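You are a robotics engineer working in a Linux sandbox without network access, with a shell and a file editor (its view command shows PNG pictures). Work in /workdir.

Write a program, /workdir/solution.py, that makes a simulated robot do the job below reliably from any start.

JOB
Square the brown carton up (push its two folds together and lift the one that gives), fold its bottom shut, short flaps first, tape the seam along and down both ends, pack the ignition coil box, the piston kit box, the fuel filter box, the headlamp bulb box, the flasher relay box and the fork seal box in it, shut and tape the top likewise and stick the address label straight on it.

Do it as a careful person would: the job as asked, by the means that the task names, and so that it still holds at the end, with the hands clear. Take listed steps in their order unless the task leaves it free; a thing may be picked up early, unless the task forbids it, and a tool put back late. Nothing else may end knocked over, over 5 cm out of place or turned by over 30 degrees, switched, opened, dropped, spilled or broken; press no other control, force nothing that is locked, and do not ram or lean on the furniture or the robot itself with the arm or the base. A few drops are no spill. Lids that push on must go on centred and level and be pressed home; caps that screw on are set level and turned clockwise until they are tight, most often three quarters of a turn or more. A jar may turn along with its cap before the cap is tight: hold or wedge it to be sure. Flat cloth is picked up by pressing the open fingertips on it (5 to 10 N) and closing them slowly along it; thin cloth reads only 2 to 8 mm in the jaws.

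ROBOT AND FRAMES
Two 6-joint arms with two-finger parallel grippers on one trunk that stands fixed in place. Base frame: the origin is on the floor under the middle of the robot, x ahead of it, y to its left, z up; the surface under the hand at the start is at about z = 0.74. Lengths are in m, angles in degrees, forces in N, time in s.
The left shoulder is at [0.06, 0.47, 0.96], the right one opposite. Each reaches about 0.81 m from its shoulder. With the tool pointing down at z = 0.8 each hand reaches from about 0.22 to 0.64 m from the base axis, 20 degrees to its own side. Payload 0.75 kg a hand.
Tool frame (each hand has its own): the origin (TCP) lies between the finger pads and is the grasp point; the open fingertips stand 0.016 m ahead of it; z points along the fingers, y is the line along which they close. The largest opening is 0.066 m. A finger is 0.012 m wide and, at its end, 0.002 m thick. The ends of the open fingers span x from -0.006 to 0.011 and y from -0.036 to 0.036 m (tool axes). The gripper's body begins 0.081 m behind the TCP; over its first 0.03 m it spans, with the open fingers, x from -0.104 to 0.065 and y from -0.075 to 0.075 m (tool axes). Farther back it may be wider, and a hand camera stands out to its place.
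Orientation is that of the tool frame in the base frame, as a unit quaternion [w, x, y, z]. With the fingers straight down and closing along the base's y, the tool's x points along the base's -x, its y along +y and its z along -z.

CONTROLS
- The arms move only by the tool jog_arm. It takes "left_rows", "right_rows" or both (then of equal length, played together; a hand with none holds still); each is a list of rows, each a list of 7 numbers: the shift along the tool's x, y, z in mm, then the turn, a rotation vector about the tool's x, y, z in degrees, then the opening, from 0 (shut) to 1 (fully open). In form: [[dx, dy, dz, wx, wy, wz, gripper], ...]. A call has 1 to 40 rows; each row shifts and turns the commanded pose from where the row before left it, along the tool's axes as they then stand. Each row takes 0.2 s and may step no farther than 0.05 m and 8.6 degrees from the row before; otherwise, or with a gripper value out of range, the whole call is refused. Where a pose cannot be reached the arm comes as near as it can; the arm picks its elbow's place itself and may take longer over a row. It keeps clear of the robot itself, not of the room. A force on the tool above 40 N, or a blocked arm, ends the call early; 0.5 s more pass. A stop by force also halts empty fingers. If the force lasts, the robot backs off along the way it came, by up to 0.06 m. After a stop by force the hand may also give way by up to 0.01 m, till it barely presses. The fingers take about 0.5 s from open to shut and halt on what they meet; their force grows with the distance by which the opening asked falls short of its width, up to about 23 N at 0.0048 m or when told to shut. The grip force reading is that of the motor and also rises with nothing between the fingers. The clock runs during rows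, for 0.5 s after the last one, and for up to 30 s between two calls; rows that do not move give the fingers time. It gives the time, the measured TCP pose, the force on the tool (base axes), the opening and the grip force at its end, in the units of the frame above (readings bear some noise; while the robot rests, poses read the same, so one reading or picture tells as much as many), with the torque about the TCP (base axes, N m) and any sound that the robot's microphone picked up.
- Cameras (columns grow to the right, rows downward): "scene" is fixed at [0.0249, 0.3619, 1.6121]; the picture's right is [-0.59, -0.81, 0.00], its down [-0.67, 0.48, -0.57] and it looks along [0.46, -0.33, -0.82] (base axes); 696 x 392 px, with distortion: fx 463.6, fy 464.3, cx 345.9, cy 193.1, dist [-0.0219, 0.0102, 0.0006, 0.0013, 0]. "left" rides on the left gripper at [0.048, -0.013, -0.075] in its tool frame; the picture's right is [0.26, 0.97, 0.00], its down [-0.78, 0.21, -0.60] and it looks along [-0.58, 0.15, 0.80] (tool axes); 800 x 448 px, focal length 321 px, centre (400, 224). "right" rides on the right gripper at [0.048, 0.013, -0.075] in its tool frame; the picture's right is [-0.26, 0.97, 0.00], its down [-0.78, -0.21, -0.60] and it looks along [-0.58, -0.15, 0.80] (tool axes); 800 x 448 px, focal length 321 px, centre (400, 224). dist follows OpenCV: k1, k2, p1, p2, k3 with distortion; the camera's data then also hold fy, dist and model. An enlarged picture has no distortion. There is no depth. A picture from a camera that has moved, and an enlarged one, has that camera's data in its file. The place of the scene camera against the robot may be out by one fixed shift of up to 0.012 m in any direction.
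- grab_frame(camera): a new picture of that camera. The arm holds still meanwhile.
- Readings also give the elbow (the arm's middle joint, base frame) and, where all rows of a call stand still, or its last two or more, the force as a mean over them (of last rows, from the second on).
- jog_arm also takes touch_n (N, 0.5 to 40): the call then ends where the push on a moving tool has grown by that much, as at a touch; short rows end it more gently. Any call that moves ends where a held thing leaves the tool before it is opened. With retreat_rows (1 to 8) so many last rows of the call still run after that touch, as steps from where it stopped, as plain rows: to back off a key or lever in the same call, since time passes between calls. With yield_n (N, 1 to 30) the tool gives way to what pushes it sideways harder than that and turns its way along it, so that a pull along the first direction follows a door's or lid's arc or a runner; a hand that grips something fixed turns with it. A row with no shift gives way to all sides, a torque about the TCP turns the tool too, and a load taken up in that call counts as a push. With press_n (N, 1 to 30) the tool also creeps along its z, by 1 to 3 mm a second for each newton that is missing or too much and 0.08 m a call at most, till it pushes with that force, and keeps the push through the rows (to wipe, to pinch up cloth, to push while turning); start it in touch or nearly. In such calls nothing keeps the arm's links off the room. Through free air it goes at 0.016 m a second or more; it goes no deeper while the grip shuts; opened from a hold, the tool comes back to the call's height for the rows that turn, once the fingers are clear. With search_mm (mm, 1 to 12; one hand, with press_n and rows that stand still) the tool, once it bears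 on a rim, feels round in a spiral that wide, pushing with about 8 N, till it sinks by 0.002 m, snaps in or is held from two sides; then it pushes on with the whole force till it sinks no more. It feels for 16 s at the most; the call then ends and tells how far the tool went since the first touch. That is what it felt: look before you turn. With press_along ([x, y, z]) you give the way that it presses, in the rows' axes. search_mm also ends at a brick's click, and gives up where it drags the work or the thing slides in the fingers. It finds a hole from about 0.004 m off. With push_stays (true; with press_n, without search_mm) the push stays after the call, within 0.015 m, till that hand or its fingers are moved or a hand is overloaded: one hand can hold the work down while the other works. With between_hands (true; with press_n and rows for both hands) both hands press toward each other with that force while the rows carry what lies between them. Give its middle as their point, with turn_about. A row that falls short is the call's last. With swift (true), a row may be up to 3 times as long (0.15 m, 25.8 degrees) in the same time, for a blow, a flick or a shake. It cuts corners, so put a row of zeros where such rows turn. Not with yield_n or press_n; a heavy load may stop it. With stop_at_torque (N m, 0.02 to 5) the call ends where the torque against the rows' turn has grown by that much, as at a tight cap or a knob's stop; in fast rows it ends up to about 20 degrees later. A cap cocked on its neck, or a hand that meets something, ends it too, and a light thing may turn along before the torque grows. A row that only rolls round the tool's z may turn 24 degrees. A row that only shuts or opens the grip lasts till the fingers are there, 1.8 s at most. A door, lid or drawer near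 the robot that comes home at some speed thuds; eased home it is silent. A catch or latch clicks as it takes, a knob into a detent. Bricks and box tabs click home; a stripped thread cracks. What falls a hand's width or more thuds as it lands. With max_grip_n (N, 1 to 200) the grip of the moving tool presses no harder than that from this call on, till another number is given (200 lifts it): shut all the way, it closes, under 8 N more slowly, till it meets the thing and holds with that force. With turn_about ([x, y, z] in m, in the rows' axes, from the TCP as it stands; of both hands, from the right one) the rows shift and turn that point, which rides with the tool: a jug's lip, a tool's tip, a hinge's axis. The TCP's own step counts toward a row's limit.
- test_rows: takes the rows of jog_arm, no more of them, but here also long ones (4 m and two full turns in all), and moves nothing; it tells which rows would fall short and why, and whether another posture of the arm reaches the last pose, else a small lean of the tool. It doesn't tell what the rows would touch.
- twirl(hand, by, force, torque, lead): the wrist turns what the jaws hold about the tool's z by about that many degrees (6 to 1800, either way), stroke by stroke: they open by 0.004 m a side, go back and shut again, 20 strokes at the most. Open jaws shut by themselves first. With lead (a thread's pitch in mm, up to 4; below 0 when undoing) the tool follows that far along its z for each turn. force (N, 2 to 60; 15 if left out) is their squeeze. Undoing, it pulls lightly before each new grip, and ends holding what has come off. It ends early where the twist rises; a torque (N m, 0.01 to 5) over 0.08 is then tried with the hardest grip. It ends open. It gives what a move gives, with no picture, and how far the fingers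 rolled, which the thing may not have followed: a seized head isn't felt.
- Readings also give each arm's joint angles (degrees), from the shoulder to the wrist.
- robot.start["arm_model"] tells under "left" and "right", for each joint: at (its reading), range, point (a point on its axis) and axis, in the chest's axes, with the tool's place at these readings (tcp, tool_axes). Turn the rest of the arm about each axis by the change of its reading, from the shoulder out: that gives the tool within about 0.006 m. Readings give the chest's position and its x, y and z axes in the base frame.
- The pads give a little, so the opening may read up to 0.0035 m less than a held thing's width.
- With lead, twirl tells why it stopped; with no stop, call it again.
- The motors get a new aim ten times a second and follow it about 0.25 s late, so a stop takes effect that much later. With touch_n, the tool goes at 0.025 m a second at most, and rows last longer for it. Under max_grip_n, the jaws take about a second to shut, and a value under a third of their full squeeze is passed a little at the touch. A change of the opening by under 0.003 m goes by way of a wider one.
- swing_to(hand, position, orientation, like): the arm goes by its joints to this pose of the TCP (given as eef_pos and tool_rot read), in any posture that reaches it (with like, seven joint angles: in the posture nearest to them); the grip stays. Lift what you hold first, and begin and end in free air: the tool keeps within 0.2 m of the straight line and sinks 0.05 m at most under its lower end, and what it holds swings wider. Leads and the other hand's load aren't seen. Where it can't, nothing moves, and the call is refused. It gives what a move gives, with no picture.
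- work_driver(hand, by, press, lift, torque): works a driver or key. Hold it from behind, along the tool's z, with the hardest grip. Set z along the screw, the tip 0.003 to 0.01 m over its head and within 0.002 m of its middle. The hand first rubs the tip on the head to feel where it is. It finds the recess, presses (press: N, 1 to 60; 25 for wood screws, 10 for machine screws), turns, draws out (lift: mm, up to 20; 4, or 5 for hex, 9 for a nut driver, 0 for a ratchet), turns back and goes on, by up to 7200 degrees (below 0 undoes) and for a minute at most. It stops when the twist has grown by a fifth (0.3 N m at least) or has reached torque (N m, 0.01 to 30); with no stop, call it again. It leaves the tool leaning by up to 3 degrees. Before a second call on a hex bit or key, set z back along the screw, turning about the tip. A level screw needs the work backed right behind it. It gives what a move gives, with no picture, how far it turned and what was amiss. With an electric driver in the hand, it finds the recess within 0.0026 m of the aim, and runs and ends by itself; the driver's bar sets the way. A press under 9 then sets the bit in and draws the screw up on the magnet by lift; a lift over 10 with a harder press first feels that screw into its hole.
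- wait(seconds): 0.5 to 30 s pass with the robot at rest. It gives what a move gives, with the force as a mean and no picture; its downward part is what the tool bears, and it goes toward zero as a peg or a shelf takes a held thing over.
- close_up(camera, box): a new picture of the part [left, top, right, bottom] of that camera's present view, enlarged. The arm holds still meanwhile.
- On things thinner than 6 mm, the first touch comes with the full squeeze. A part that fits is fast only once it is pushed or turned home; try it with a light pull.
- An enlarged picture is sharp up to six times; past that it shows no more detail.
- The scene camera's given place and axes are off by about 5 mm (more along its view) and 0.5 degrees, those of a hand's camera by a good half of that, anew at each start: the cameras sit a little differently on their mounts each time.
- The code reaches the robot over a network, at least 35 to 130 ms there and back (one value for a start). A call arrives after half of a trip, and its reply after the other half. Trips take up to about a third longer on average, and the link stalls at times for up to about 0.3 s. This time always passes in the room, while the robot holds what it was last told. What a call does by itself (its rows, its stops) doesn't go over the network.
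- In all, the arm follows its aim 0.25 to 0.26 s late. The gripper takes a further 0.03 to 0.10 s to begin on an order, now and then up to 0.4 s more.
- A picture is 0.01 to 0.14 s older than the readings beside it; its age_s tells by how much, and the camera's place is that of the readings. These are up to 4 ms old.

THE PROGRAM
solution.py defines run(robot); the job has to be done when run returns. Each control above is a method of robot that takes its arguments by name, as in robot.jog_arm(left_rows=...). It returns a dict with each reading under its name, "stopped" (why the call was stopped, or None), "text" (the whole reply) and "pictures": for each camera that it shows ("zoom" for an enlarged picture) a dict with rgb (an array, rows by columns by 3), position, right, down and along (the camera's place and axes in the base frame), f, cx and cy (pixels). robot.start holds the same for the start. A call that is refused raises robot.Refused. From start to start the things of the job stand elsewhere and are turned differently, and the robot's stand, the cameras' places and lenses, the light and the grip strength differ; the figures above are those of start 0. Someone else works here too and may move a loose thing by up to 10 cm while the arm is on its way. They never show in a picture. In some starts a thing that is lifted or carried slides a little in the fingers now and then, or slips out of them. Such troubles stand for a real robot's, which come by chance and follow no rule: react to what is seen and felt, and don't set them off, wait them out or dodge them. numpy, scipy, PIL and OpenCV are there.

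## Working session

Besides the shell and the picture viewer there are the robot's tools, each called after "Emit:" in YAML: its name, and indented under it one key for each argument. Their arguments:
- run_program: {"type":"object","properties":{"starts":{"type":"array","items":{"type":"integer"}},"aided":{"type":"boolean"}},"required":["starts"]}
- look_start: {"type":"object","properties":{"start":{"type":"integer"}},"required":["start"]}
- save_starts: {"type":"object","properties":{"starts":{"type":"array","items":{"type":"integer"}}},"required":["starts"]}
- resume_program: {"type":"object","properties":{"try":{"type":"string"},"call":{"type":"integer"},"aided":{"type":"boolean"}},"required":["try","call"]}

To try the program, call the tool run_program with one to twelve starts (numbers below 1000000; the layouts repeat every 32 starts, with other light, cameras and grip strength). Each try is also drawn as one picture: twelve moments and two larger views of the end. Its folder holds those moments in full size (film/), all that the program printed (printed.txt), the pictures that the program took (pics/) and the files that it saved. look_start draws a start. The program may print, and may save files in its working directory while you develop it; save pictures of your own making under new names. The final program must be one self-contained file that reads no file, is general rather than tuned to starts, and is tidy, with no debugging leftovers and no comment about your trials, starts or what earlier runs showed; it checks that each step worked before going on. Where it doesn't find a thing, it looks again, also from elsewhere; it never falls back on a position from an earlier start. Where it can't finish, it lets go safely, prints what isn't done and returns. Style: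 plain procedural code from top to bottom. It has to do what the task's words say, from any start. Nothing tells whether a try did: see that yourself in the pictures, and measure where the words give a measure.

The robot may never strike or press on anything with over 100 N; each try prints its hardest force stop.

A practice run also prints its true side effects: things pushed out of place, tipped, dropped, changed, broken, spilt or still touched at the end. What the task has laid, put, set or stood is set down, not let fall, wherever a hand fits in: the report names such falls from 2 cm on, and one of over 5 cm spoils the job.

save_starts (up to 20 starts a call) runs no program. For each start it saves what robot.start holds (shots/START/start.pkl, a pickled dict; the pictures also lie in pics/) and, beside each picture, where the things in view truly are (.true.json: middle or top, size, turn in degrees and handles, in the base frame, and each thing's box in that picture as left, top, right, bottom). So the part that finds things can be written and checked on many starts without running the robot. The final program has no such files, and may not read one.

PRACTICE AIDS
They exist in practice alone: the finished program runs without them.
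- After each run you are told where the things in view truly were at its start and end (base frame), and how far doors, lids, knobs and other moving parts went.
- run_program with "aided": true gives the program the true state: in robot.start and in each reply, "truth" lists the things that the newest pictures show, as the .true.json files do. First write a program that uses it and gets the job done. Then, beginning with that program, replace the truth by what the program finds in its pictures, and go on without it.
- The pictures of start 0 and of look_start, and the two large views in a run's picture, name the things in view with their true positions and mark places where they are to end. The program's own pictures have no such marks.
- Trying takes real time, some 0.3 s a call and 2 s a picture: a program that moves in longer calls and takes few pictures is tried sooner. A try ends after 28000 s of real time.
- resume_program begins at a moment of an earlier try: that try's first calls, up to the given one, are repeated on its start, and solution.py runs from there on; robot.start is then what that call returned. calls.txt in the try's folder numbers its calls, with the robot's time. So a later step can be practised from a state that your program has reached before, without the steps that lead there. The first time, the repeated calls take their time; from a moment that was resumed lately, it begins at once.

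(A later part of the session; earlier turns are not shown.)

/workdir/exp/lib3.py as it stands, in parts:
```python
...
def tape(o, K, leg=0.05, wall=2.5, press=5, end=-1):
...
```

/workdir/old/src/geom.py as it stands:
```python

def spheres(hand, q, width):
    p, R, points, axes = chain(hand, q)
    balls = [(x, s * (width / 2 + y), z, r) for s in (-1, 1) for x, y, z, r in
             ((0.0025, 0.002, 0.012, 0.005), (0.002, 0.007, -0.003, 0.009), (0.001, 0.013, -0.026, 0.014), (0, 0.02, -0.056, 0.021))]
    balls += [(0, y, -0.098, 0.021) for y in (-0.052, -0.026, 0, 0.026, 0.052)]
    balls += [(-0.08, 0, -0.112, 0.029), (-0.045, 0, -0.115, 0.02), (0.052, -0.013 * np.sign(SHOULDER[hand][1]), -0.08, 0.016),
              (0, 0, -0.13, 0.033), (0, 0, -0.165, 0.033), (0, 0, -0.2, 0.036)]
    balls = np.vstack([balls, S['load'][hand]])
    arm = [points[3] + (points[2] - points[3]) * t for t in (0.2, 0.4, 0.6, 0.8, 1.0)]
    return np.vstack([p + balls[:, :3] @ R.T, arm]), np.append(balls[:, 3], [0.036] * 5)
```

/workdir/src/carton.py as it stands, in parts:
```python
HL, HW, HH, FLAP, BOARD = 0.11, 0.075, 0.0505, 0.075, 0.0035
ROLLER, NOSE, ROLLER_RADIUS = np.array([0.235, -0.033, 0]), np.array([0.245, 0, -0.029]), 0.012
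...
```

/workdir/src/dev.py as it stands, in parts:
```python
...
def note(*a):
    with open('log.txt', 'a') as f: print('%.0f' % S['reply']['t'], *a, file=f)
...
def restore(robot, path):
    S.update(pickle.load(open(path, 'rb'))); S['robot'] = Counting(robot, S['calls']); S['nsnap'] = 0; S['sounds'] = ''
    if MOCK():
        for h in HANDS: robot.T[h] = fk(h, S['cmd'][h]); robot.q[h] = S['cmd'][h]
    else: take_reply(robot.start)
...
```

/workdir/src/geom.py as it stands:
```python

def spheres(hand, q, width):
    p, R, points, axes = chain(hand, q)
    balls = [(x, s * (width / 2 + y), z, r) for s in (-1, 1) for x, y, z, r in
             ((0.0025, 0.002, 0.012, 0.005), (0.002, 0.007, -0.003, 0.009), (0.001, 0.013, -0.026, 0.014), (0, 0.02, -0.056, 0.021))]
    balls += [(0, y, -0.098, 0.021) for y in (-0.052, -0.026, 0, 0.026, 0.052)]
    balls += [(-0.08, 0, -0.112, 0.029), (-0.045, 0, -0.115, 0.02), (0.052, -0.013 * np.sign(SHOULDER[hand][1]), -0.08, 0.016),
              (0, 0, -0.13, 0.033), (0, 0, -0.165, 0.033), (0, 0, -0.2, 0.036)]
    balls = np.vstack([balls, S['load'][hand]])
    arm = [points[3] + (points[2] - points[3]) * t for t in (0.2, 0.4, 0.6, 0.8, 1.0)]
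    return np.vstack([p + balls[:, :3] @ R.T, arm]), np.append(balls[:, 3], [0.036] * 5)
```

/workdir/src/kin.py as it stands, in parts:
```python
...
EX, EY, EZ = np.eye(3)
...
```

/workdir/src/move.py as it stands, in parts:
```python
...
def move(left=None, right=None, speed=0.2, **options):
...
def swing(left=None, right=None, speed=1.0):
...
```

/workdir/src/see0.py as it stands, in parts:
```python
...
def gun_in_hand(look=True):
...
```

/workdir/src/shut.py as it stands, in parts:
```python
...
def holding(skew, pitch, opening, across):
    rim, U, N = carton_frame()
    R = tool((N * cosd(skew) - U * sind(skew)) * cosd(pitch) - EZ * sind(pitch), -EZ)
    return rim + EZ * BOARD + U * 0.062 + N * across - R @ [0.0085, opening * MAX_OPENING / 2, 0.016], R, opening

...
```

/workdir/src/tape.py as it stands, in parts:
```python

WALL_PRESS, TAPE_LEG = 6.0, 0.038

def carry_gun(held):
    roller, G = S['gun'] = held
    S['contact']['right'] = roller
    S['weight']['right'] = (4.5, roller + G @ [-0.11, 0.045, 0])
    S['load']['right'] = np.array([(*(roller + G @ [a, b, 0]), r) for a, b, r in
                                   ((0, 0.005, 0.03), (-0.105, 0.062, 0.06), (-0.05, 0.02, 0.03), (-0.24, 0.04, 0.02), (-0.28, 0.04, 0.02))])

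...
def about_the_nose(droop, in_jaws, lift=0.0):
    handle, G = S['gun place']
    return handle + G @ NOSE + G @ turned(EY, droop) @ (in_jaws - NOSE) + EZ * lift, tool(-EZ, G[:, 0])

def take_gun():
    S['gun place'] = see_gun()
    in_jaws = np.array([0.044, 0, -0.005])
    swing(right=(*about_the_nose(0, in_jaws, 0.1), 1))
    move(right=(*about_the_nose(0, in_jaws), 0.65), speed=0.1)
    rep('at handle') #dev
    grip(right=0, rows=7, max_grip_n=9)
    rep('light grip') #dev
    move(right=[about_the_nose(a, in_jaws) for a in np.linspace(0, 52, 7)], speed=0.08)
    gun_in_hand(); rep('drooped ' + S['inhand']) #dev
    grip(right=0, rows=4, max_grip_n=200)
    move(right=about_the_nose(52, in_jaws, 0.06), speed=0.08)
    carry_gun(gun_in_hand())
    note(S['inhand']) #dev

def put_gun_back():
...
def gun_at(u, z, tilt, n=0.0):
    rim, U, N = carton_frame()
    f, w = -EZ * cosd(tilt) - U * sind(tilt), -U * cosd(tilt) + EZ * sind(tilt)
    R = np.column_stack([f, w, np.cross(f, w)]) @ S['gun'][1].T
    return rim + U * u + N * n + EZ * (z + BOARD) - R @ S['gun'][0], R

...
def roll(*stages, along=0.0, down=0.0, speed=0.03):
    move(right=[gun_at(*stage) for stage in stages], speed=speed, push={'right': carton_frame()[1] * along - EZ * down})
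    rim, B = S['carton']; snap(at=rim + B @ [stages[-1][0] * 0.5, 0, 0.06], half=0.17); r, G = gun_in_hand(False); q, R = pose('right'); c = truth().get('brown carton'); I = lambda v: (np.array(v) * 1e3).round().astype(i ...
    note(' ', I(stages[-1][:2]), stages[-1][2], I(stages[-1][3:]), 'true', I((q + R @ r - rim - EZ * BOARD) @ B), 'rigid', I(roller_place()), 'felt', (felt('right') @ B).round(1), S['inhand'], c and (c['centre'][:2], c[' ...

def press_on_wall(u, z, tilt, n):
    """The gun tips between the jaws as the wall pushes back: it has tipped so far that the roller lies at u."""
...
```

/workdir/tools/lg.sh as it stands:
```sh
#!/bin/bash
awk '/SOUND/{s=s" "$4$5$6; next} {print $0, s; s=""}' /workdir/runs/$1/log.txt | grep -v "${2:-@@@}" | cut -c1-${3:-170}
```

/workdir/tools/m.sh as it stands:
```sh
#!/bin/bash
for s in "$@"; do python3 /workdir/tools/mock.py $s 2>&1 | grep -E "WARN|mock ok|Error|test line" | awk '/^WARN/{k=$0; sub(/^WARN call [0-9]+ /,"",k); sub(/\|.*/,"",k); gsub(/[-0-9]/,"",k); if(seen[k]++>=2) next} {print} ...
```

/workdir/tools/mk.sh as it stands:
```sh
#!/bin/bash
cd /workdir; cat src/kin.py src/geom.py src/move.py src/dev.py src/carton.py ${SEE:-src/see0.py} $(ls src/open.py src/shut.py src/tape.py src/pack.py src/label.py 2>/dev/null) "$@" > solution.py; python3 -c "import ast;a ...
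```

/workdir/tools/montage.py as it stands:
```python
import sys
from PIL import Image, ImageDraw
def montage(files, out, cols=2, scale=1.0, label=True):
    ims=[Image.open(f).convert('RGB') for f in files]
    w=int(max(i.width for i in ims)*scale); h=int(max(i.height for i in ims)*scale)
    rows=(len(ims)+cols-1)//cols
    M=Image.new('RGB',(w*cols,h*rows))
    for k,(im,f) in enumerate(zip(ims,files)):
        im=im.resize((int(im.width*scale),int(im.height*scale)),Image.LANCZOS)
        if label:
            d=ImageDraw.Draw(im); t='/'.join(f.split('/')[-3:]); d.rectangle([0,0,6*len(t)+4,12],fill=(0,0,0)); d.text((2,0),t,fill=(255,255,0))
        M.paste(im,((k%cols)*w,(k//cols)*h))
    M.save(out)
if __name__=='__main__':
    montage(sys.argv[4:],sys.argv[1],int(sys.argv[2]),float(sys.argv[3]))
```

```bash
cd /workdir; ls runs/026_start5 runs/027_start5 runs/069_start3 | tr '\n' ' ' | cut -c1-1500; grep -n "58 \|50 \|60 " runs/058_start3/log.txt | tail -14 | cut -c1-170; tools/lg.sh 058_start3 | tail -22
```

```text
runs/026_start5: calls.txt film film.png log.txt pics printed.txt s01_.jpg s02_.jpg s03_.jpg s04_.jpg s05_.jpg s06_.jpg s07_.jpg s08_.jpg s09_.jpg s10_.jpg s11_.jpg s12_.jpg s13_.jpg s14_.jpg s15_.jpg s16_.jpg s17_.jpg s18_.jpg s19_.jpg s20_.jpg solution.py views.pkl  runs/027_start5: calls.txt film film.png log.txt pics printed.txt s01_.jpg s02_.jpg s03_.jpg s04_.jpg s05_.jpg s06_.jpg s07_.jpg solution.py views.pkl  runs/069_start3: calls.txt ck_aside1.pkl ck_taped.pkl film film.png log.txt pics printed.txt rec.pkl s001_.jpg s002_gun.jpg s003_.jpg s004_.jpg s005_.jpg s006_.jpg s007_.jpg s008_.jpg s009_.jpg s010_.jpg s011_.jpg s012_gun.jpg s013_.jpg s014_.jpg s015_.jpg s016_gun.jpg s017_.jpg s018_.jpg s019_gun.jpg s020_.jpg s021_.jpg s022_gun.jpg s023_.jpg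 s024_aside.jpg s025_.jpg s026_.jpg s027_.jpg s028_.jpg s029_.jpg s030_.jpg s031_.jpg s032_wall.jpg s033_.jpg s034_.jpg s035_.jpg s036_gun_back.jpg s037_near.jpg s038_far.jpg solution.py 
1:211 u-146 z-50 t-25 true [ 0 -3 -1] rigid [ 0 -3  0] felt [ 0.2  0.4 -0.6] hh[-12  -1 -33] incl 42 pry -1 ([0.431, 0.005, 0.866], 145.0)
2:212 u-126 z-50 t-25 true [-1 -1 -5] rigid [ 1 -2 -3] felt [1.3 1.4 0.1] hh[-12   0 -33] incl 42 pry -1 ([0.431, 0.005, 0.866], 145.0)
3:213 u-126 z-50 t-25 true [-1 -2 -9] rigid [ 8 -3 -1] felt [5.1 1.5 0.4] hh[-12   2 -32] incl 42 pry 2 ([0.431, 0.005, 0.866], 145.0)
16:236 u50 z12 t20 true [-3  2 -2] rigid [-4 -2 -1] felt [ 0.9  0.2 -5.3] hh[-12   0 -34] incl 42 pry -1 ([0.433, 0.01, 0.866], 143.0)
19:243 u108 z12 t50 true [ 1  2 -3] rigid [ 2  0 -5] felt [ 0.4  0.  -5.5] hh[-12   1 -36] incl 42 pry -0 ([0.433, 0.01, 0.866], 143.0)
23:248 u126 z-11 t58 true [-1  2 -1] rigid [ 0 -2 -3] felt [-0.1  0.8 -1. ] hh[-12   0 -35] incl 42 pry -1 ([0.433, 0.01, 0.866], 143.0)
25:248 u126 z-12 t58 true [ 1  4 -8] rigid [-7 -4 -1] felt [-5.2  2.7 -0.9] hh[-13  -2 -35] incl 44 pry -4 ([0.433, 0.01, 0.866], 143.0)
27:250 u126 z-50 t58 true [ 1  8 -3] rigid [-10  -2   7] felt [-4.8  1.9 -0.7] hh[-14  -4 -35] incl 44 pry -6 ([0.433, 0.01, 0.866], 143.0)
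28:250 CHECKPOINT leg-1 call 157
29:252 u126 z-50 t52 true [ 3 12 -7] rigid [-15  -4   6] felt [-4.   1.5 -1.1] hh[-14  -3 -34] incl 46 pry -7 ([0.433, 0.01, 0.866], 143.0)
31:253 u126 z-50 t46 true [ 2 12 -6] rigid [-17  -4   6] felt [-4.2  2.3 -1.3] hh[-14  -4 -34] incl 46 pry -7 ([0.433, 0.01, 0.866], 143.0)
32:254 u126 z-50 t40 true [ 4 11 -5] rigid [-16  -4   5] felt [-4.5  1.6 -2. ] hh[-14  -4 -33] incl 46 pry -7 ([0.433, 0.01, 0.866], 143.0)
33:256 u140 z-50 t40 true [15  8 -6] rigid [-3 -4  3] felt [-0.6  1.8 -1.8] hh[-13  -4 -34] incl 45 pry -7 ([0.433, 0.01, 0.866], 143.0)
34:257 u160 z-50 t40 true [15  9 -5] rigid [-2 -4  3] felt [ 0.   0.7 -1. ] hh[-13  -3 -34] incl 45 pry -6 ([0.433, 0.01, 0.866], 143.0)
217 u-120 z10 t-25 true [ 2 -3 -1] rigid [ 8 -5  4] felt [ 0.7 -1.7 -2. ] hh[-12   1 -33] incl 42 pry 1 ([0.431, 0.005, 0.866], 145.0) 
219 u-108 z12 t-22 true [18 -6 -1] rigid [20 -7  3] felt [-0.6 -0.1 -0.8] hh[-11   0 -32] incl 42 pry -0 ([0.431, 0.005, 0.866], 145.0) 
220 u-98 z12 t-20 true [14 -4 -1] rigid [16 -6  2] felt [-0.1  0.7 -2. ] hh[-12   0 -33] incl 42 pry -0 ([0.431, 0.005, 0.866], 145.0) 
222 u-84 z12 t-15 true [7 0 0] rigid [ 6 -1  1] felt [ 0.6 -0.1 -6.9] hh[-12   0 -33] incl 42 pry -1 ([0.431, 0.005, 0.866], 145.0)  rip
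227 u-5 z12 t0 true [ 1  2 -1] rigid [ 1 -1  0] felt [ 0.8  0.9 -5.9] hh[-12   0 -34] incl 43 pry -1 ([0.431, 0.005, 0.866], 145.0)  rip,rip,rip
231 CHECKPOINT aside-1 call 139 
236 u50 z12 t20 true [-3  2 -2] rigid [-4 -2 -1] felt [ 0.9  0.2 -5.3] hh[-12   0 -34] incl 42 pry -1 ([0.433, 0.01, 0.866], 143.0)  rip,rip,rip
240 u94 z12 t40 true [-3  2 -2] rigid [ 0  1 -4] felt [ 0.6  0.3 -5.1] hh[-12   1 -35] incl 42 pry 0 ([0.433, 0.01, 0.866], 143.0)  rip,rip,rip
243 u108 z12 t50 true [ 1  2 -3] rigid [ 2  0 -5] felt [ 0.4  0.  -5.5] hh[-12   1 -36] incl 42 pry -0 ([0.433, 0.01, 0.866], 143.0) 
244 u112 z12 t52 true [ 1  3 -2] rigid [ 2  0 -4] felt [-0.   0.5 -0.9] hh[-13   0 -35] incl 42 pry -0 ([0.433, 0.01, 0.866], 143.0) 
245 u122 z8 t55 true [-1  1  2] rigid [ 0 -1  0] felt [-0.3  1.5 -0.4] hh[-13   0 -35] incl 42 pry -0 ([0.433, 0.01, 0.866], 143.0) 
247 u126 z-3 t57 true [0 2 2] rigid [-1 -1  1] felt [-0.2  1.5 -0.4] hh[-13  -1 -35] incl 43 pry -1 ([0.433, 0.01, 0.866], 143.0) 
248 u126 z-11 t58 true [-1  2 -1] rigid [ 0 -2 -3] felt [-0.1  0.8 -1. ] hh[-12   0 -35] incl 42 pry -1 ([0.433, 0.01, 0.866], 143.0) 
248 u126 z-12 t58 true [ 1  4 -8] rigid [-7 -4 -1] felt [-5.2  2.7 -0.9] hh[-13  -2 -35] incl 44 pry -4 ([0.433, 0.01, 0.866], 143.0)  rip
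250 u126 z-50 t58 true [ 1  8 -3] rigid [-10  -2   7] felt [-4.8  1.9 -0.7] hh[-14  -4 -35] incl 44 pry -6 ([0.433, 0.01, 0.866], 143.0)  rip
250 CHECKPOINT leg-1 call 157 
252 u126 z-50 t52 true [ 3 12 -7] rigid [-15  -4   6] felt [-4.   1.5 -1.1] hh[-14  -3 -34] incl 46 pry -7 ([0.433, 0.01, 0.866], 143.0) 
253 u126 z-50 t46 true [ 2 12 -6] rigid [-17  -4   6] felt [-4.2  2.3 -1.3] hh[-14  -4 -34] incl 46 pry -7 ([0.433, 0.01, 0.866], 143.0)  snap
254 u126 z-50 t40 true [ 4 11 -5] rigid [-16  -4   5] felt [-4.5  1.6 -2. ] hh[-14  -4 -33] incl 46 pry -7 ([0.433, 0.01, 0.866], 143.0) 
256 u140 z-50 t40 true [15  8 -6] rigid [-3 -4  3] felt [-0.6  1.8 -1.8] hh[-13  -4 -34] incl 45 pry -7 ([0.433, 0.01, 0.866], 143.0) 
257 u160 z-50 t40 true [15  9 -5] rigid [-2 -4  3] felt [ 0.   0.7 -1. ] hh[-13  -3 -34] incl 45 pry -6 ([0.433, 0.01, 0.866], 143.0) 
259 stopped stopped in row 5 (right hand): the force on the tool passed its limit at 40 N (the readings are from after the stop); the commanded pose is now the me 
```

```bash
cd /workdir; rm -f view/a.png; python3 tools/montage.py view/a.png 3 0.75 runs/026_start5/s0[1-6]_.jpg runs/027_start5/s0[1-5]_.jpg runs/069_start3/s033_.jpg
```

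```text
(no output)
```

View /workdir/view/a.png

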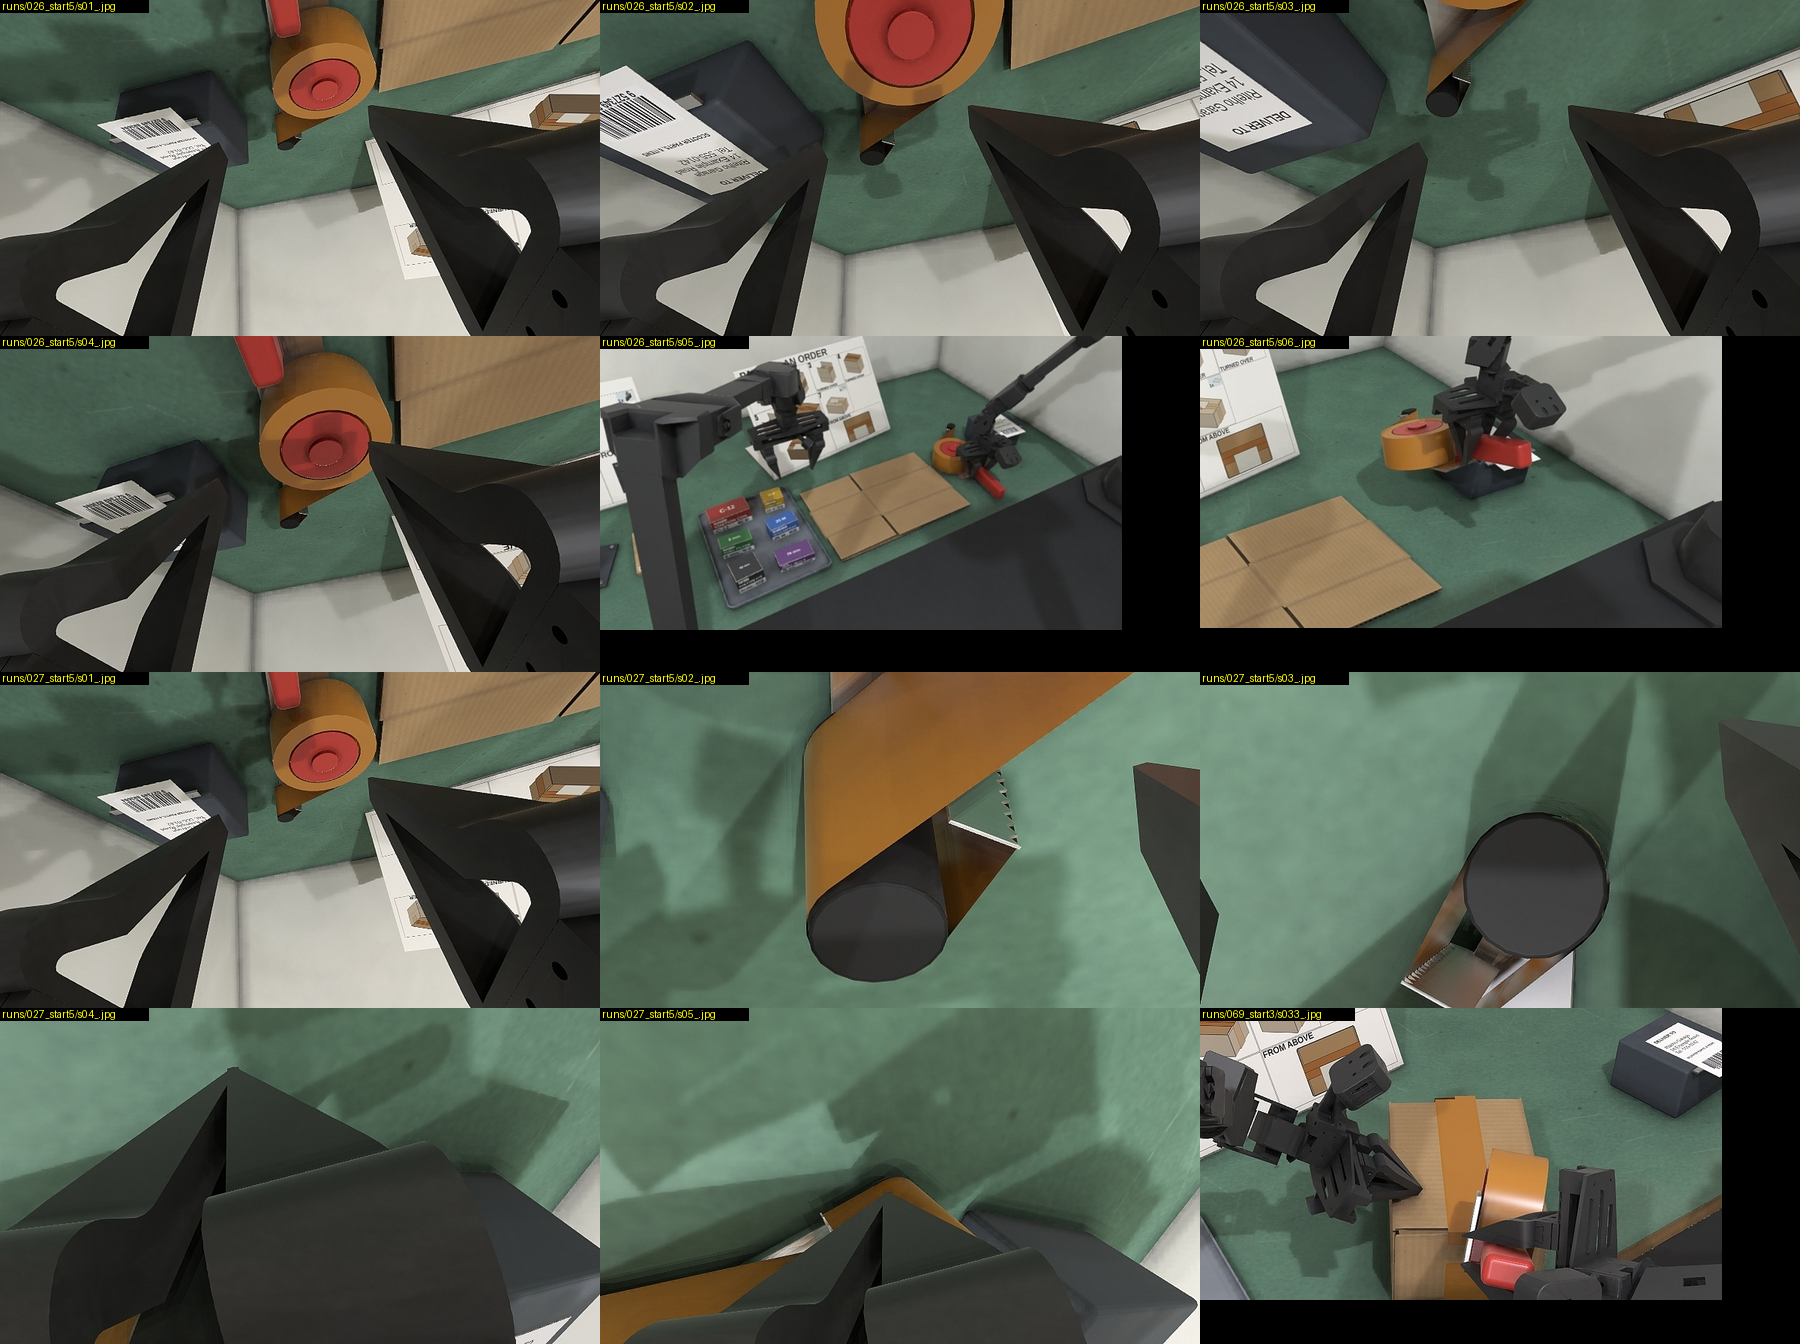

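```bash
cd /workdir; python3 - <<'E'
p='src/tape.py'; s=open(p).read()
s=s.replace("in_jaws = np.array([0.044, 0, -0.005])","in_jaws = np.array(IN_JAWS)").replace("np.linspace(0, 52, 7)","np.linspace(0, DROOP, 7)").replace("about_the_nose(52, in_jaws, 0.06)","about_the_nose(DROOP, in_jaws, 0.06)")
s=s.replace("WALL_PRESS, TAPE_LEG = 6.0, 0.038","WALL_PRESS, TAPE_LEG = 6.0, 0.038\nIN_JAWS, DROOP = (0.044, 0, -0.005), 52")
open(p,'w').write(s)
E
cat > exp/e42.py <<'E'
def run(robot):
    global IN_JAWS, DROOP, WALL_PRESS
    restore(robot, '/workdir/runs/069_start3/ck_taped.pkl')
    aside = holding(10, 32, 0, -0.05)
    move(left=aside, speed=0.04, push={'left': -EZ * 15})
    end, r = HL + BOARD, ROLLER_RADIUS; x = end + r
    for IN_JAWS, DROOP in (((0.044, 0, 0.006), 46), ((0.044, 0, 0.014), 46), ((0.030, 0, 0.006), 46)):
        note('TEST', IN_JAWS, DROOP)
        take_gun()
        swing(right=[gun_at(0.08, 0.05, 15, 0.1), gun_at(x + 0.004, r + 0.005, 50)], speed=0.9)
        carry_gun(gun_in_hand())
        roll((x + 0.004, r + 0.01, 50), speed=0.08); carry_gun(gun_in_hand(False))
        roll((x + 0.005, -0.008, 60))
        WALL_PRESS = 5.5
        press_on_wall(x, -0.009, 60, 0)
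        roll((x, -0.014, 56), along=-5.5, speed=0.015)
        roll((x, -0.038, 56), along=-5.5)
        roll((x, -0.014, 56), along=-7)
        roll((x + 0.015, -0.014, 56))
        move(right=[gun_at(x + 0.015, 0.04, 25, 0.06), gun_at(0.08, 0.05, 15, 0.14)], speed=0.08)
        carry_gun(gun_in_hand()); put_gun_back()
E
tools/mk.sh exp/e42.py && tools/m.sh 3 | grep -v 'q5\|test line'
```

```text
mock ok, t=169
```

Emit:
resume_program:
  try: "069_start3"
  call: 436
  aided: true

```text
start 3: the program ran to its end; ended at 910 s after 115 calls; force stops 1, the hardest at 40 N; side effects: post carton front top is still touched; picture: runs/070_start3/film.png
truly, at the start (base frame, m): brown carton middle [0.426, 0.034, 0.742], turned -91.0 degrees; ignition coil box middle [0.537, 0.35, 0.764], turned -94.0 degrees; brown carton inside top [0.382, 0.035, 0.818], turned -91.0 degrees; piston kit box middle [0.353, 0.382, 0.765], turned -92.0 degrees; fuel filter box middle [0.444, 0.37, 0.762], turned -99.0 degrees; headlamp bulb box middle [0.433, 0.26, 0.763], turned -93.0 degrees; flasher relay box middle [0.526, 0.241, 0.763], turned -100.0 degrees; fork seal box middle [0.342, 0.276, 0.756], turned -98.0 degrees; address label middle [0.415, -0.481, 0.815], turned -84.0 degrees; brown carton back bottom flap middle [0.334, -0.113, 0.751], turned to 0.0 degrees (shut 90.0, open 0.0); brown carton right bottom flap middle [0.337, -0.149, 0.744], turned to -0.0 degrees (shut 90.0, open 0.0); brown carton front bottom flap middle [0.338, 0.036, 0.742], turned to 0.0 degrees (shut 90.0, open 0.0); brown carton left bottom flap middle [0.342, 0.071, 0.748], turned to 0.0 degrees (shut 90.0, open 0.0); brown carton back wall middle [0.423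, -0.116, 0.751], turned to 178.0 degrees (shut 90.0, open 0.0); order tray middle [0.438, 0.315, 0.746], turned -96.0 degrees; new pad pin middle [0.537, 0.508, 0.766], turned 35.0 degrees
truly, at the end (base frame, m): brown carton middle [0.425, 0.013, 0.792], turned -34.0 degrees; address label middle [0.415, -0.481, 0.815], turned -84.0 degrees; brown carton left top flap middle [0.325, -0.01, 0.839], turned to 90.0 degrees (shut 90.0, open 0.0); brown carton front top flap middle [0.404, -0.018, 0.843], turned to 90.3 degrees (shut 90.0, open 0.0); brown carton left wall middle [0.292, 0.01, 0.792], turned to 87.4 degrees (shut 90.0, open 0.0); brown carton back top flap middle [0.366, -0.086, 0.844], turned to 88.8 degrees (shut 90.0, open 0.0); brown carton front bottom flap middle [0.404, -0.018, 0.742], turned to 90.0 degrees (shut 90.0, open 0.0); red tape gun middle [0.402, -0.34, 0.769], turned -3.0 degrees; brown carton back wall middle [0.345, -0.118, 0.792], turned to 92.6 degrees (shut 90.0, open 0.0); label feeder middle [0.441, -0.478, 0.777], turned -84.0 degrees; brown carton right wall middle [0.478, -0.115, 0.792], turned to 87.4 degrees (shut 90.0, open 0.0); order tray middle [0.438, 0.315, 0.746], turned -96.0 degrees; carton leaflet middle [0.774, 0.015, 0.873], turned -85.0 degrees
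truly, parts that move: brown carton back bottom flap turns from 90 (shut) to 0 (open) degrees: 0 at the start, 0 to 0 on the way, 0 at the end; brown carton right bottom flap turns from 90 (shut) to 0 (open) degrees: -0 at the start, -0 to -0 on the way, -0 at the end; brown carton front bottom flap turns from 90 (shut) to 0 (open) degrees: 0 at the start, 0 to 90 on the way, 90 at the end; brown carton left bottom flap turns from 90 (shut) to 0 (open) degrees: 0 at the start, 0 to 89.7 on the way, 89.7 at the end; brown carton back wall turns from 90 (shut) to 0 (open) degrees: 178 at the start, 92.6 to 178 on the way, 92.6 at the end; brown carton left top flap turns from 90 (shut) to 0 (open) degrees: 90 at the start, 90 to 90 on the way, 90 at the end; brown carton left wall turns from 90 (shut) to 0 (open) degrees: 87.4 at the start, 87.4 to 87.4 on the way, 87.4 at the end; brown carton front top flap turns from 90 (shut) to 0 (open) degrees: 90.3 at the start, 90.3 to 90.3 on the way, 90.3 at the end
```

```bash
cd /workdir; tools/lg.sh 070_start3 'red tape\|stopped' | sed 's/ l e\[[^w]*w[0-9]*//; s/(\[0.42.*)//; s/ [fl]t9.*//'
```

```text
725 TEST (0.044, 0, 0.006) 46 
728 at handle r e[-1 -1 0] F[1 0 0] w43 
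731 light grip r e[-2 -2 -2] F[-1 0 7] w22 
734 drooped hh[-25   0 -22] incl 50 pry -0 r e[-3 0 -3] F[0 0 5] w22 
737 hh[-24   1 -22] incl 49 pry -0 
747   [130  22] 50 [] true [132  -5  25] rigid [130  -3  24] felt [-0.2  0.7 -0.5] hh[-22   0 -26] incl 50 pry -1  
750   [130  -8] 60 [] true [128   0  -5] rigid [129  -1  -6] felt [-0.4  1.2 -0.4] hh[-22  -1 -26] incl 50 pry -1  
751   [126  -9] 60 [0] true [129   2 -17] rigid [122   0  -8] felt [-5.9  1.6 -0.3] hh[-22  -3 -25] incl 50 pry -5   rip
753   [126 -14] 56 [] true [128   1 -20] rigid [120   0  -9] felt [-5.8  0.8 -1.3] hh[-20  -5 -24] incl 50 pry -7  
754   [126 -38] 56 [] true [129   0 -42] rigid [119  -2 -31] felt [-5.4  2.3 -0.1] hh[-22  -4 -25] incl 50 pry -7   rip
756   [126 -14] 56 [] true [129   0 -24] rigid [119  -1 -14] felt [-6.7  3.6  2. ] hh[-21  -5 -26] incl 50 pry -7  
757   [140 -14] 56 [] true [150   2 -22] rigid [141  -1 -11] felt [-0.4  0.1 -0.9] hh[-21  -4 -25] incl 51 pry -7   rip
761 SLOW route right 59 0.6  snap
786 gun back r e[1 -1 0] F[-1 0 -1] w42 
786 TEST (0.044, 0, 0.014) 46 
789 at handle r e[-1 0 0] F[0 0 0] w43 
792 light grip r e[-2 0 -1] F[0 -1 4] w22 
795 drooped hh[-30   0 -14] incl 50 pry -1 r e[-2 0 -2] F[0 0 3] w22 
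798 hh[-30   0 -14] incl 50 pry -0 
808   [130  22] 50 [] true [128  -1  28] rigid [130  -1  25] felt [-0.5  0.2 -1. ] hh[-27   1 -19] incl 50 pry -0  
811   [130  -8] 60 [] true [132  -4  -7] rigid [130  -3  -6] felt [-0.1  1.1 -0. ] hh[-27   0 -19] incl 50 pry -1  
813   [126  -9] 60 [0] true [129  -3 -17] rigid [120  -3  -6] felt [-5.   1.5 -0.5] hh[-27  -3 -18] incl 50 pry -5   rip
814   [126 -14] 56 [] true [128   0 -20] rigid [119   1 -10] felt [-5.4  0.6 -0.7] hh[-26  -4 -18] incl 50 pry -7  
816   [126 -38] 56 [] true [129  -2 -42] rigid [119  -1 -31] felt [-5.3  0.9 -0.7] hh[-26  -4 -18] incl 50 pry -7   rip
817   [126 -14] 56 [] true [127  -1 -22] rigid [118  -1 -13] felt [-6.5  3.6  2.1] hh[-27  -4 -18] incl 50 pry -7   rip
818   [140 -14] 56 [] true [147  -1 -18] rigid [138   0  -9] felt [-0.7  1.2 -1.1] hh[-27  -4 -18] incl 50 pry -7  
843 gun back r e[0 2 -1] F[-1 -1 3] w43 
843 TEST (0.03, 0, 0.006) 46 
846 at handle r e[-3 1 0] F[0 -1 0] w42 
850 light grip r e[-3 0 -1] F[0 -1 5] w22 
853 drooped hh[-13   0  -9] incl 49 pry -1 r e[-1 1 0] F[1 0 0] w22 
856 hh[-10   1 -12] incl 41 pry -0 
867   [130  22] 50 [] true [127  -4  28] rigid [127  -1  25] felt [-0.1  0.6 -0.6] hh[ -7   0 -16] incl 40 pry -1  
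870   [130  -8] 60 [] true [131  -1  -6] rigid [129  -2  -4] felt [-0.2  0.5 -0.9] hh[ -6   0 -16] incl 40 pry -1  
871   [126  -9] 60 [0] true [129  -3 -21] rigid [116  -2  -4] felt [-4.7  1.7 -0.4] hh[ -6  -3 -15] incl 40 pry -7   rip
872   [126 -14] 56 [] true [129  -2 -20] rigid [125  -2 -14] felt [-6.2  2.9  0.9] hh[ -5  -2 -15] incl 40 pry -7  
874   [126 -38] 56 [] true [129  -2 -38] rigid [125  -2 -32] felt [-6.4  2.3 -0.1] hh[ -6  -3 -15] incl 40 pry -7   rip
875   [126 -14] 56 [] true [129  -2 -19] rigid [125  -1 -14] felt [-7.7  2.6  1. ] hh[ -6  -3 -15] incl 40 pry -7   rip
876   [140 -14] 56 [] true [142  -1 -12] rigid [138  -1  -7] felt [-0.3  0.1 -1.8] hh[ -6  -2 -16] incl 40 pry -7  
887 SLOW route right 47 0.1  snap
910 gun back r e[0 2 0] F[0 -1 -1] w42 
```

```bash
cd /workdir; grep -B1 -A1 'limit\|READS' runs/070_start3/log.txt | cut -c1-200; grep 'red tape' runs/070_start3/log.txt | cut -c1-150; sed -i 's/IN_JAWS, DROOP = (0.044, 0, -0.005), 52/IN_JAWS, DROOP = (0.044, 0, 0.009), 46/; s/WALL_PRESS, TAPE_LEG = 6.0/WALL_PRESS, TAPE_LEG = 5.7/' src/tape.py; cat tools/mock.py | head -120
```

```text
876   [140 -14] 56 [] true [142  -1 -12] rigid [138  -1  -7] felt [-0.3  0.1 -1.8] hh[ -6  -2 -16] incl 40 pry -7 ([0.425, 0.013], -34.0)
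878 stopped stopped in row 4 (right hand): the force on the tool passed its limit at 40 N (the readings are from after the stop); the commanded pose is now the me
879 SOUND heard: snap
786    red tape gun {'centre': [0.416, -0.336, 0.769], 'yaw': -2.0, 'tilt': 0, 'foot_top_z': [0.74, 0.798], 'handles': [[0.322, -0.349, 0.769]]}
843    red tape gun {'centre': [0.409, -0.337, 0.769], 'yaw': -2.0, 'tilt': 0, 'foot_top_z': [0.74, 0.798], 'handles': [[0.315, -0.35, 0.769]]}
910    red tape gun {'centre': [0.402, -0.34, 0.769], 'yaw': -3.0, 'tilt': 0, 'foot_top_z': [0.74, 0.798], 'handles': [[0.307, -0.352, 0.769]]}
"""Kinematics-only stand-in for the robot: catches crashes and unreachable poses in experiment scripts."""
import sys, os, runpy, json, pickle, io, contextlib
sys.path.insert(0,'/workdir/src')
from kin import *
exec(open('/workdir/src/geom.py').read())
S['load']={h:np.zeros((0,4)) for h in HANDS}
class Mock:
    class Refused(Exception): pass
    def __init__(s, start=0):
        s.start=pickle.load(open(f'/workdir/shots/{start}/start.pkl','rb'))
        s.truth=json.load(open(f'/workdir/shots/{start}/pics/000_scene.true.json'))['things']+[dict(name='red tape gun',centre=[0.425,-0.278,0.769],yaw=3.0,tilt=0,handles=[[0.333,-0.301,0.769]])]
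        s.start['truth']=s.truth; s.t=0; s.n=0; s.g={h:1 for h in HANDS}
        s.T={h:(np.array(s.start[h+'_eef_pos']),quat_mat(s.start[h+'_tool_rot'])) for h in HANDS}; s.q={h:read_joints(h,s.start) for h in HANDS}
    def rep(s):
        r=dict(stopped=None,text='',t=s.t,truth=s.truth,pictures={})
        for h in HANDS:
            q=ik(h,*s.T[h],s.q[h]); s.q[h]=s.q[h] if q is None else q
            r[h+'_eef_pos']=list(s.T[h][0]); r[h+'_tool_rot']=Rot.from_matrix(s.T[h][1]).as_quat()[[3,0,1,2]].tolist()
            r[h+'_joint angles']=np.insert(np.degrees(s.q[h]*JOINT_SIGN[h])+[0,0,90,0,0,0],2,0).tolist()
            r[h+'_force']=[0,0,0]; r[h+'_wrist_torque']=[0,0,0]; r[h+'_grip_width']=max(0.02,s.g[h]*0.066); r[h+'_grasp_force']=0
        return r
    def jog_arm(s,left_rows=None,right_rows=None,**k):
        s.n+=1; worst={}
        for i in range(len(left_rows or right_rows)):
          for h,rows in zip(HANDS,(left_rows,right_rows)):
            if rows:
                r=rows[i]
                assert np.linalg.norm(r[:3])<=50 and np.linalg.norm(r[3:6])<=8.6 and 0<=r[6]<=1 and len(rows)<=40
                p,R=s.T[h]; s.T[h]=(p+R@np.array(r[:3])/1000,R@rotvec(np.radians(r[3:6]))); s.g[h]=r[6]
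                q=ik(h,*s.T[h],s.q[h]); 
                if q is None: worst[h+' reach']=-1; continue
                worst[h+' jump']=min(worst.get(h+' jump',99),35-np.degrees(np.abs(q-s.q[h]).max())); s.q[h]=q
          B={h:spheres(h,s.q[h],s.g[h]*0.066) for h in HANDS}
          v={'hands':1e3*(np.linalg.norm(B['left'][0][:,None]-B['right'][0][None],axis=2)-B['left'][1][:,None]-B['right'][1][None]).min()-8,
             'elbow':1e3*(chain('right',s.q['right'])[2][2][1]+0.53)}
          for h in HANDS:
              c,r=B[h]; body=np.ones(len(r),bool); body[[0,1,4,5]]=False
              v[h+' table']=1e3*(c[body,2]-r[body]-0.742).min(); v[h+' body']=1e3*(np.hypot(np.maximum(c[:,0]-0.2,0),np.maximum(c[:,2]-0.81,0))-r-0.008).min(); v[h+' stretch']=1e3*(0.596-np.linalg.norm(chain(h,s.q[h])[2][3]-SHOULDER[h])); v[h+' limit']=margin(s.q[h])-1; v[h+' q5']=abs(np.degrees(s.q[h][4]))-8
          for name,(c0,R0,half) in getattr(s,'obst',{}).items():
              for h in HANDS:
                  c,r=B[h]; body=np.ones(len(r),bool); body[[0,1,4,5]]=False
                  v[h+' '+name]=1e3*(np.linalg.norm(np.maximum(np.abs((c[body]-c0)@R0)-half,0),axis=1)-r[body]).min()
          for k_,x in v.items(): worst[k_]=min(worst.get(k_,1e9),x)
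        bad={k_:round(float(x)) for k_,x in worst.items() if x<0}
        if bad:
            import traceback
            fr=[f for f in traceback.extract_stack() if 'solution' in f.filename and f.name not in ('send','play','move','swing','grip','settle','call','roll','press_long_flap')]
            print('WARN call',s.n,bad,'|',fr[-1].name,fr[-1].line[:70],file=sys.stderr)
        s.t+=0.6+0.2*len(left_rows or right_rows); return s.rep()
    def swing_to(s,hand,position,orientation,like=None):
        s.T[hand]=(np.array(position),quat_mat(orientation))
        if like: s.q[hand]=read_joints(hand,{hand+'_joint angles':like})
        return s.rep()
    def wait(s,seconds): s.t+=seconds; return s.rep()
    def grab_frame(s,camera): return dict(pictures={camera:pickle.load(open('/workdir/shots/0/start.pkl','rb'))['pictures'][camera]},truth=s.truth)
    def close_up(s,camera,box): return dict(pictures={'zoom':s.grab_frame(camera)['pictures'][camera]},truth=s.truth)
if __name__=='__main__':
    os.makedirs('/tmp/mock',exist_ok=True); os.chdir('/tmp/mock')
    m=Mock(int(sys.argv[1]) if len(sys.argv)>1 else 0); buf=io.StringIO()
    try:
        with contextlib.redirect_stdout(buf): runpy.run_path('/workdir/solution.py')['run'](m)
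        print('mock ok, t=%.0f'%m.t)
    except Exception:
        import traceback; e=sys.exc_info(); print('Error',repr(e[1])[:200],[(f.name,f.line[:70]) for f in traceback.extract_tb(e[2]) if 'solution' in f.filename and f.name not in ('send','play','move','swing','grip','settle','route','run')][-2:])
```

```bash
cd /workdir; python3 - <<'E'
import json,glob,pickle,numpy as np
for k in range(20):
    T={}
    for f in glob.glob(f'shots/{k}/pics/*.true.json'):
        for t in json.load(open(f))['things']: T[t['name']]=t
    st=pickle.load(open(f'shots/{k}/start.pkl','rb'))
    g=lambda n:(T[n]['centre'][:2],T[n]['yaw']) if n in T else None
    print(k,'c',g('brown carton'),'lab',g('address label'),'gun',g('red tape gun'),'tray',g('order tray'),'cam',np.round(st['pictures']['scene']['position'],2).tolist())
print(T.keys()); print(T.get('label feeder'))
E
rm -f view/a.png; python3 tools/montage.py view/a.png 3 0.85 shots/{0,2,4,7,9,12,16,17,18}/pics/000_scene.png
```

```text
0 c ([0.494, 0.052], -93.0) lab ([0.454, -0.464], -107.0) gun None tray ([0.46, 0.303], -92.0) cam [0.02, 0.36, 1.61]
1 c ([0.46, 0.05], -90.0) lab ([0.538, -0.474], -98.0) gun None tray ([0.457, 0.309], -98.0) cam [-0.13, 0.73, 2.29]
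2 c ([0.52, 0.006], 173.0) lab ([0.52, -0.469], -101.0) gun None tray ([0.491, 0.288], -94.0) cam [0.09, 0.39, 1.61]
3 c ([0.426, 0.034], -91.0) lab ([0.415, -0.481], -84.0) gun None tray ([0.438, 0.315], -96.0) cam [-0.18, 0.44, 1.44]
4 c ([0.435, 0.054], -103.0) lab ([0.55, -0.464], -94.0) gun None tray ([0.494, 0.312], -89.0) cam [0.08, 0.12, 1.8]
5 c ([0.41, 0.05], -90.0) lab ([0.455, -0.461], -93.0) gun None tray ([0.432, 0.295], -89.0) cam [-0.22, 0.39, 1.45]
6 c ([0.46, 0.05], -90.0) lab ([0.493, -0.467], -81.0) gun None tray None cam [0.11, 0.68, 1.38]
7 c ([0.46, 0.05], -90.0) lab ([0.474, -0.482], -76.0) gun None tray ([0.449, 0.299], -93.0) cam [-0.17, 0.77, 2.26]
8 c ([0.476, 0.053], -89.0) lab ([0.491, -0.462], -118.0) gun None tray ([0.442, 0.3], -92.0) cam [-0.16, 0.77, 2.24]
9 c ([0.477, 0.055], -95.0) lab ([0.525, -0.471], -85.0) gun None tray ([0.432, 0.311], -95.0) cam [0.11, 0.79, 1.84]
10 c ([0.418, 0.053], -94.0) lab ([0.465, -0.482], -71.0) gun None tray ([0.495, 0.312], -95.0) cam [-0.2, 0.82, 2.26]
11 c ([0.414, 0.055], -92.0) lab ([0.469, -0.467], -86.0) gun None tray ([0.465, 0.311], -88.0) cam [0.02, 0.86, 2.28]
12 c ([0.463, -0.002], -100.0) lab ([0.484, -0.515], -90.0) gun None tray ([0.475, 0.258], -90.0) cam [-0.15, 0.97, 2.08]
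13 c ([0.453, 0.053], -101.0) lab ([0.454, -0.476], -94.0) gun None tray ([0.48, 0.306], -89.0) cam [0.13, 0.83, 1.81]
14 c ([0.48, 0.046], -103.0) lab ([0.51, -0.461], -105.0) gun None tray ([0.459, 0.307], -92.0) cam [-0.22, 0.81, 2.18]
15 c ([0.434, 0.054], -91.0) lab ([0.502, -0.474], -102.0) gun None tray ([0.458, 0.31], -87.0) cam [0.03, 0.41, 1.65]
16 c ([0.396, -0.008], 2.0) lab ([0.51, -0.483], -69.0) gun None tray None cam [-0.02, -0.33, 1.68]
17 c ([0.46, 0.05], -90.0) lab ([0.411, -0.466], -88.0) gun None tray ([0.372, 0.325], -1.0) cam [-0.02, 0.45, 1.64]
18 c ([0.46, 0.05], -90.0) lab ([0.434, -0.483], -72.0) gun None tray ([0.418, 0.297], -90.0) cam [0.08, 0.36, 1.67]
19 c ([0.456, 0.054], -88.0) lab ([0.463, -0.464], -96.0) gun None tray ([0.419, 0.313], -85.0) cam [0.21, 1.64, 2.32]
dict_keys(['brown carton', 'ignition coil box', 'brown carton inside', 'piston kit box', 'fuel filter box', 'headlamp bulb box', 'flasher relay box', 'fork seal box', 'address label', 'order tray', 'brown carton back bottom flap', 'brown carton front bottom flap', 'brown carton left bottom flap', 'brown carton back wall', 'new pad pin', 'brown carton left wall'])
None
```

View /workdir/view/a.png

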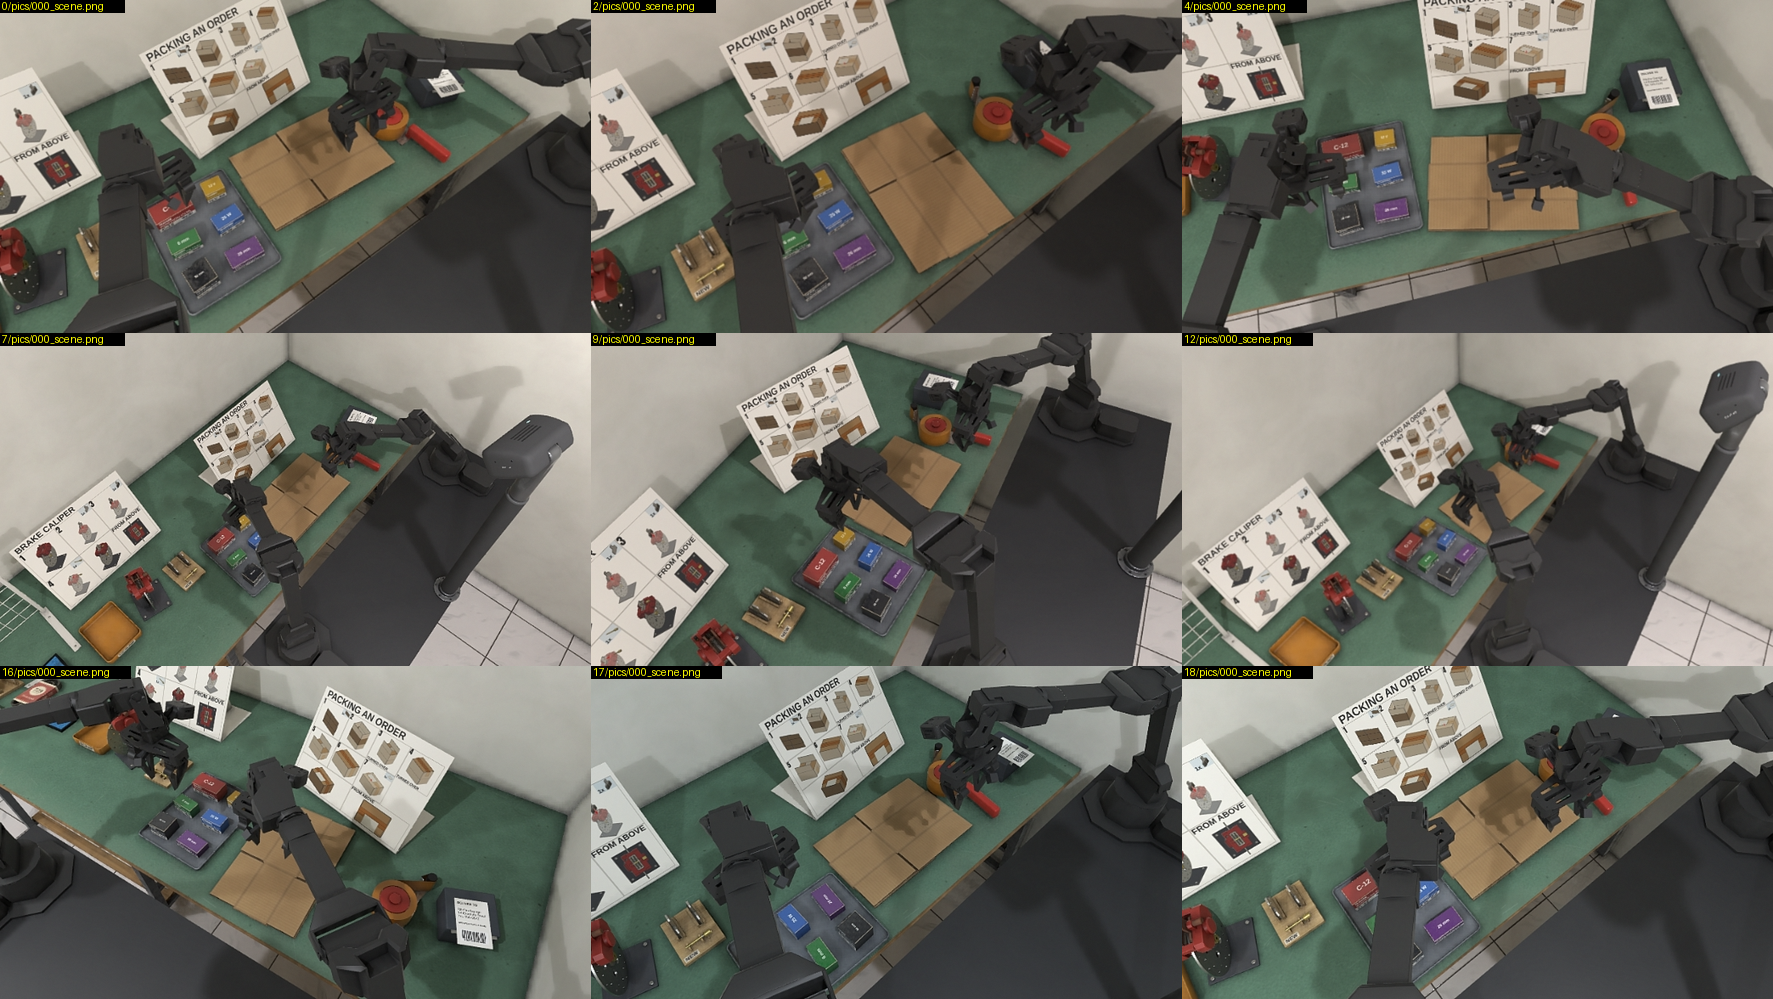

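```bash
cd /workdir; python3 - <<'E'
import cv2,numpy as np
a=cv2.imread('shots/16/pics/000_scene.png')[60:230,340:540]; b=cv2.imread('shots/17/pics/000_scene.png')[0:170,200:400]
cv2.imwrite('view/a.png',cv2.resize(np.hstack([a,b]),None,fx=3.5,fy=3.5,interpolation=cv2.INTER_CUBIC))
import json
print([ (t['name'],t) for t in json.load(open('shots/0/pics/000_scene.true.json'))['things'] if 'label' in t['name'] or 'inside' in t['name']]); print({k:v for k,v in json.load(open('shots/0/pics/000_scene.true.json')).items() if k!='things'})
E
```

```text
[('brown carton inside', {'name': 'brown carton inside', 'top': [0.45, 0.055, 0.818], 'size': [0.208, 0.138], 'yaw': -93.0}), ('address label', {'name': 'address label', 'centre': [0.454, -0.464, 0.815], 'size': [0.076, 0.114, 0.0], 'yaw': -107.0, 'tilt': 0, 'foot_top_z': [0.814, 0.816], 'box': [504, 82, 547, 115]})]
{'time_s': 0.0}
```

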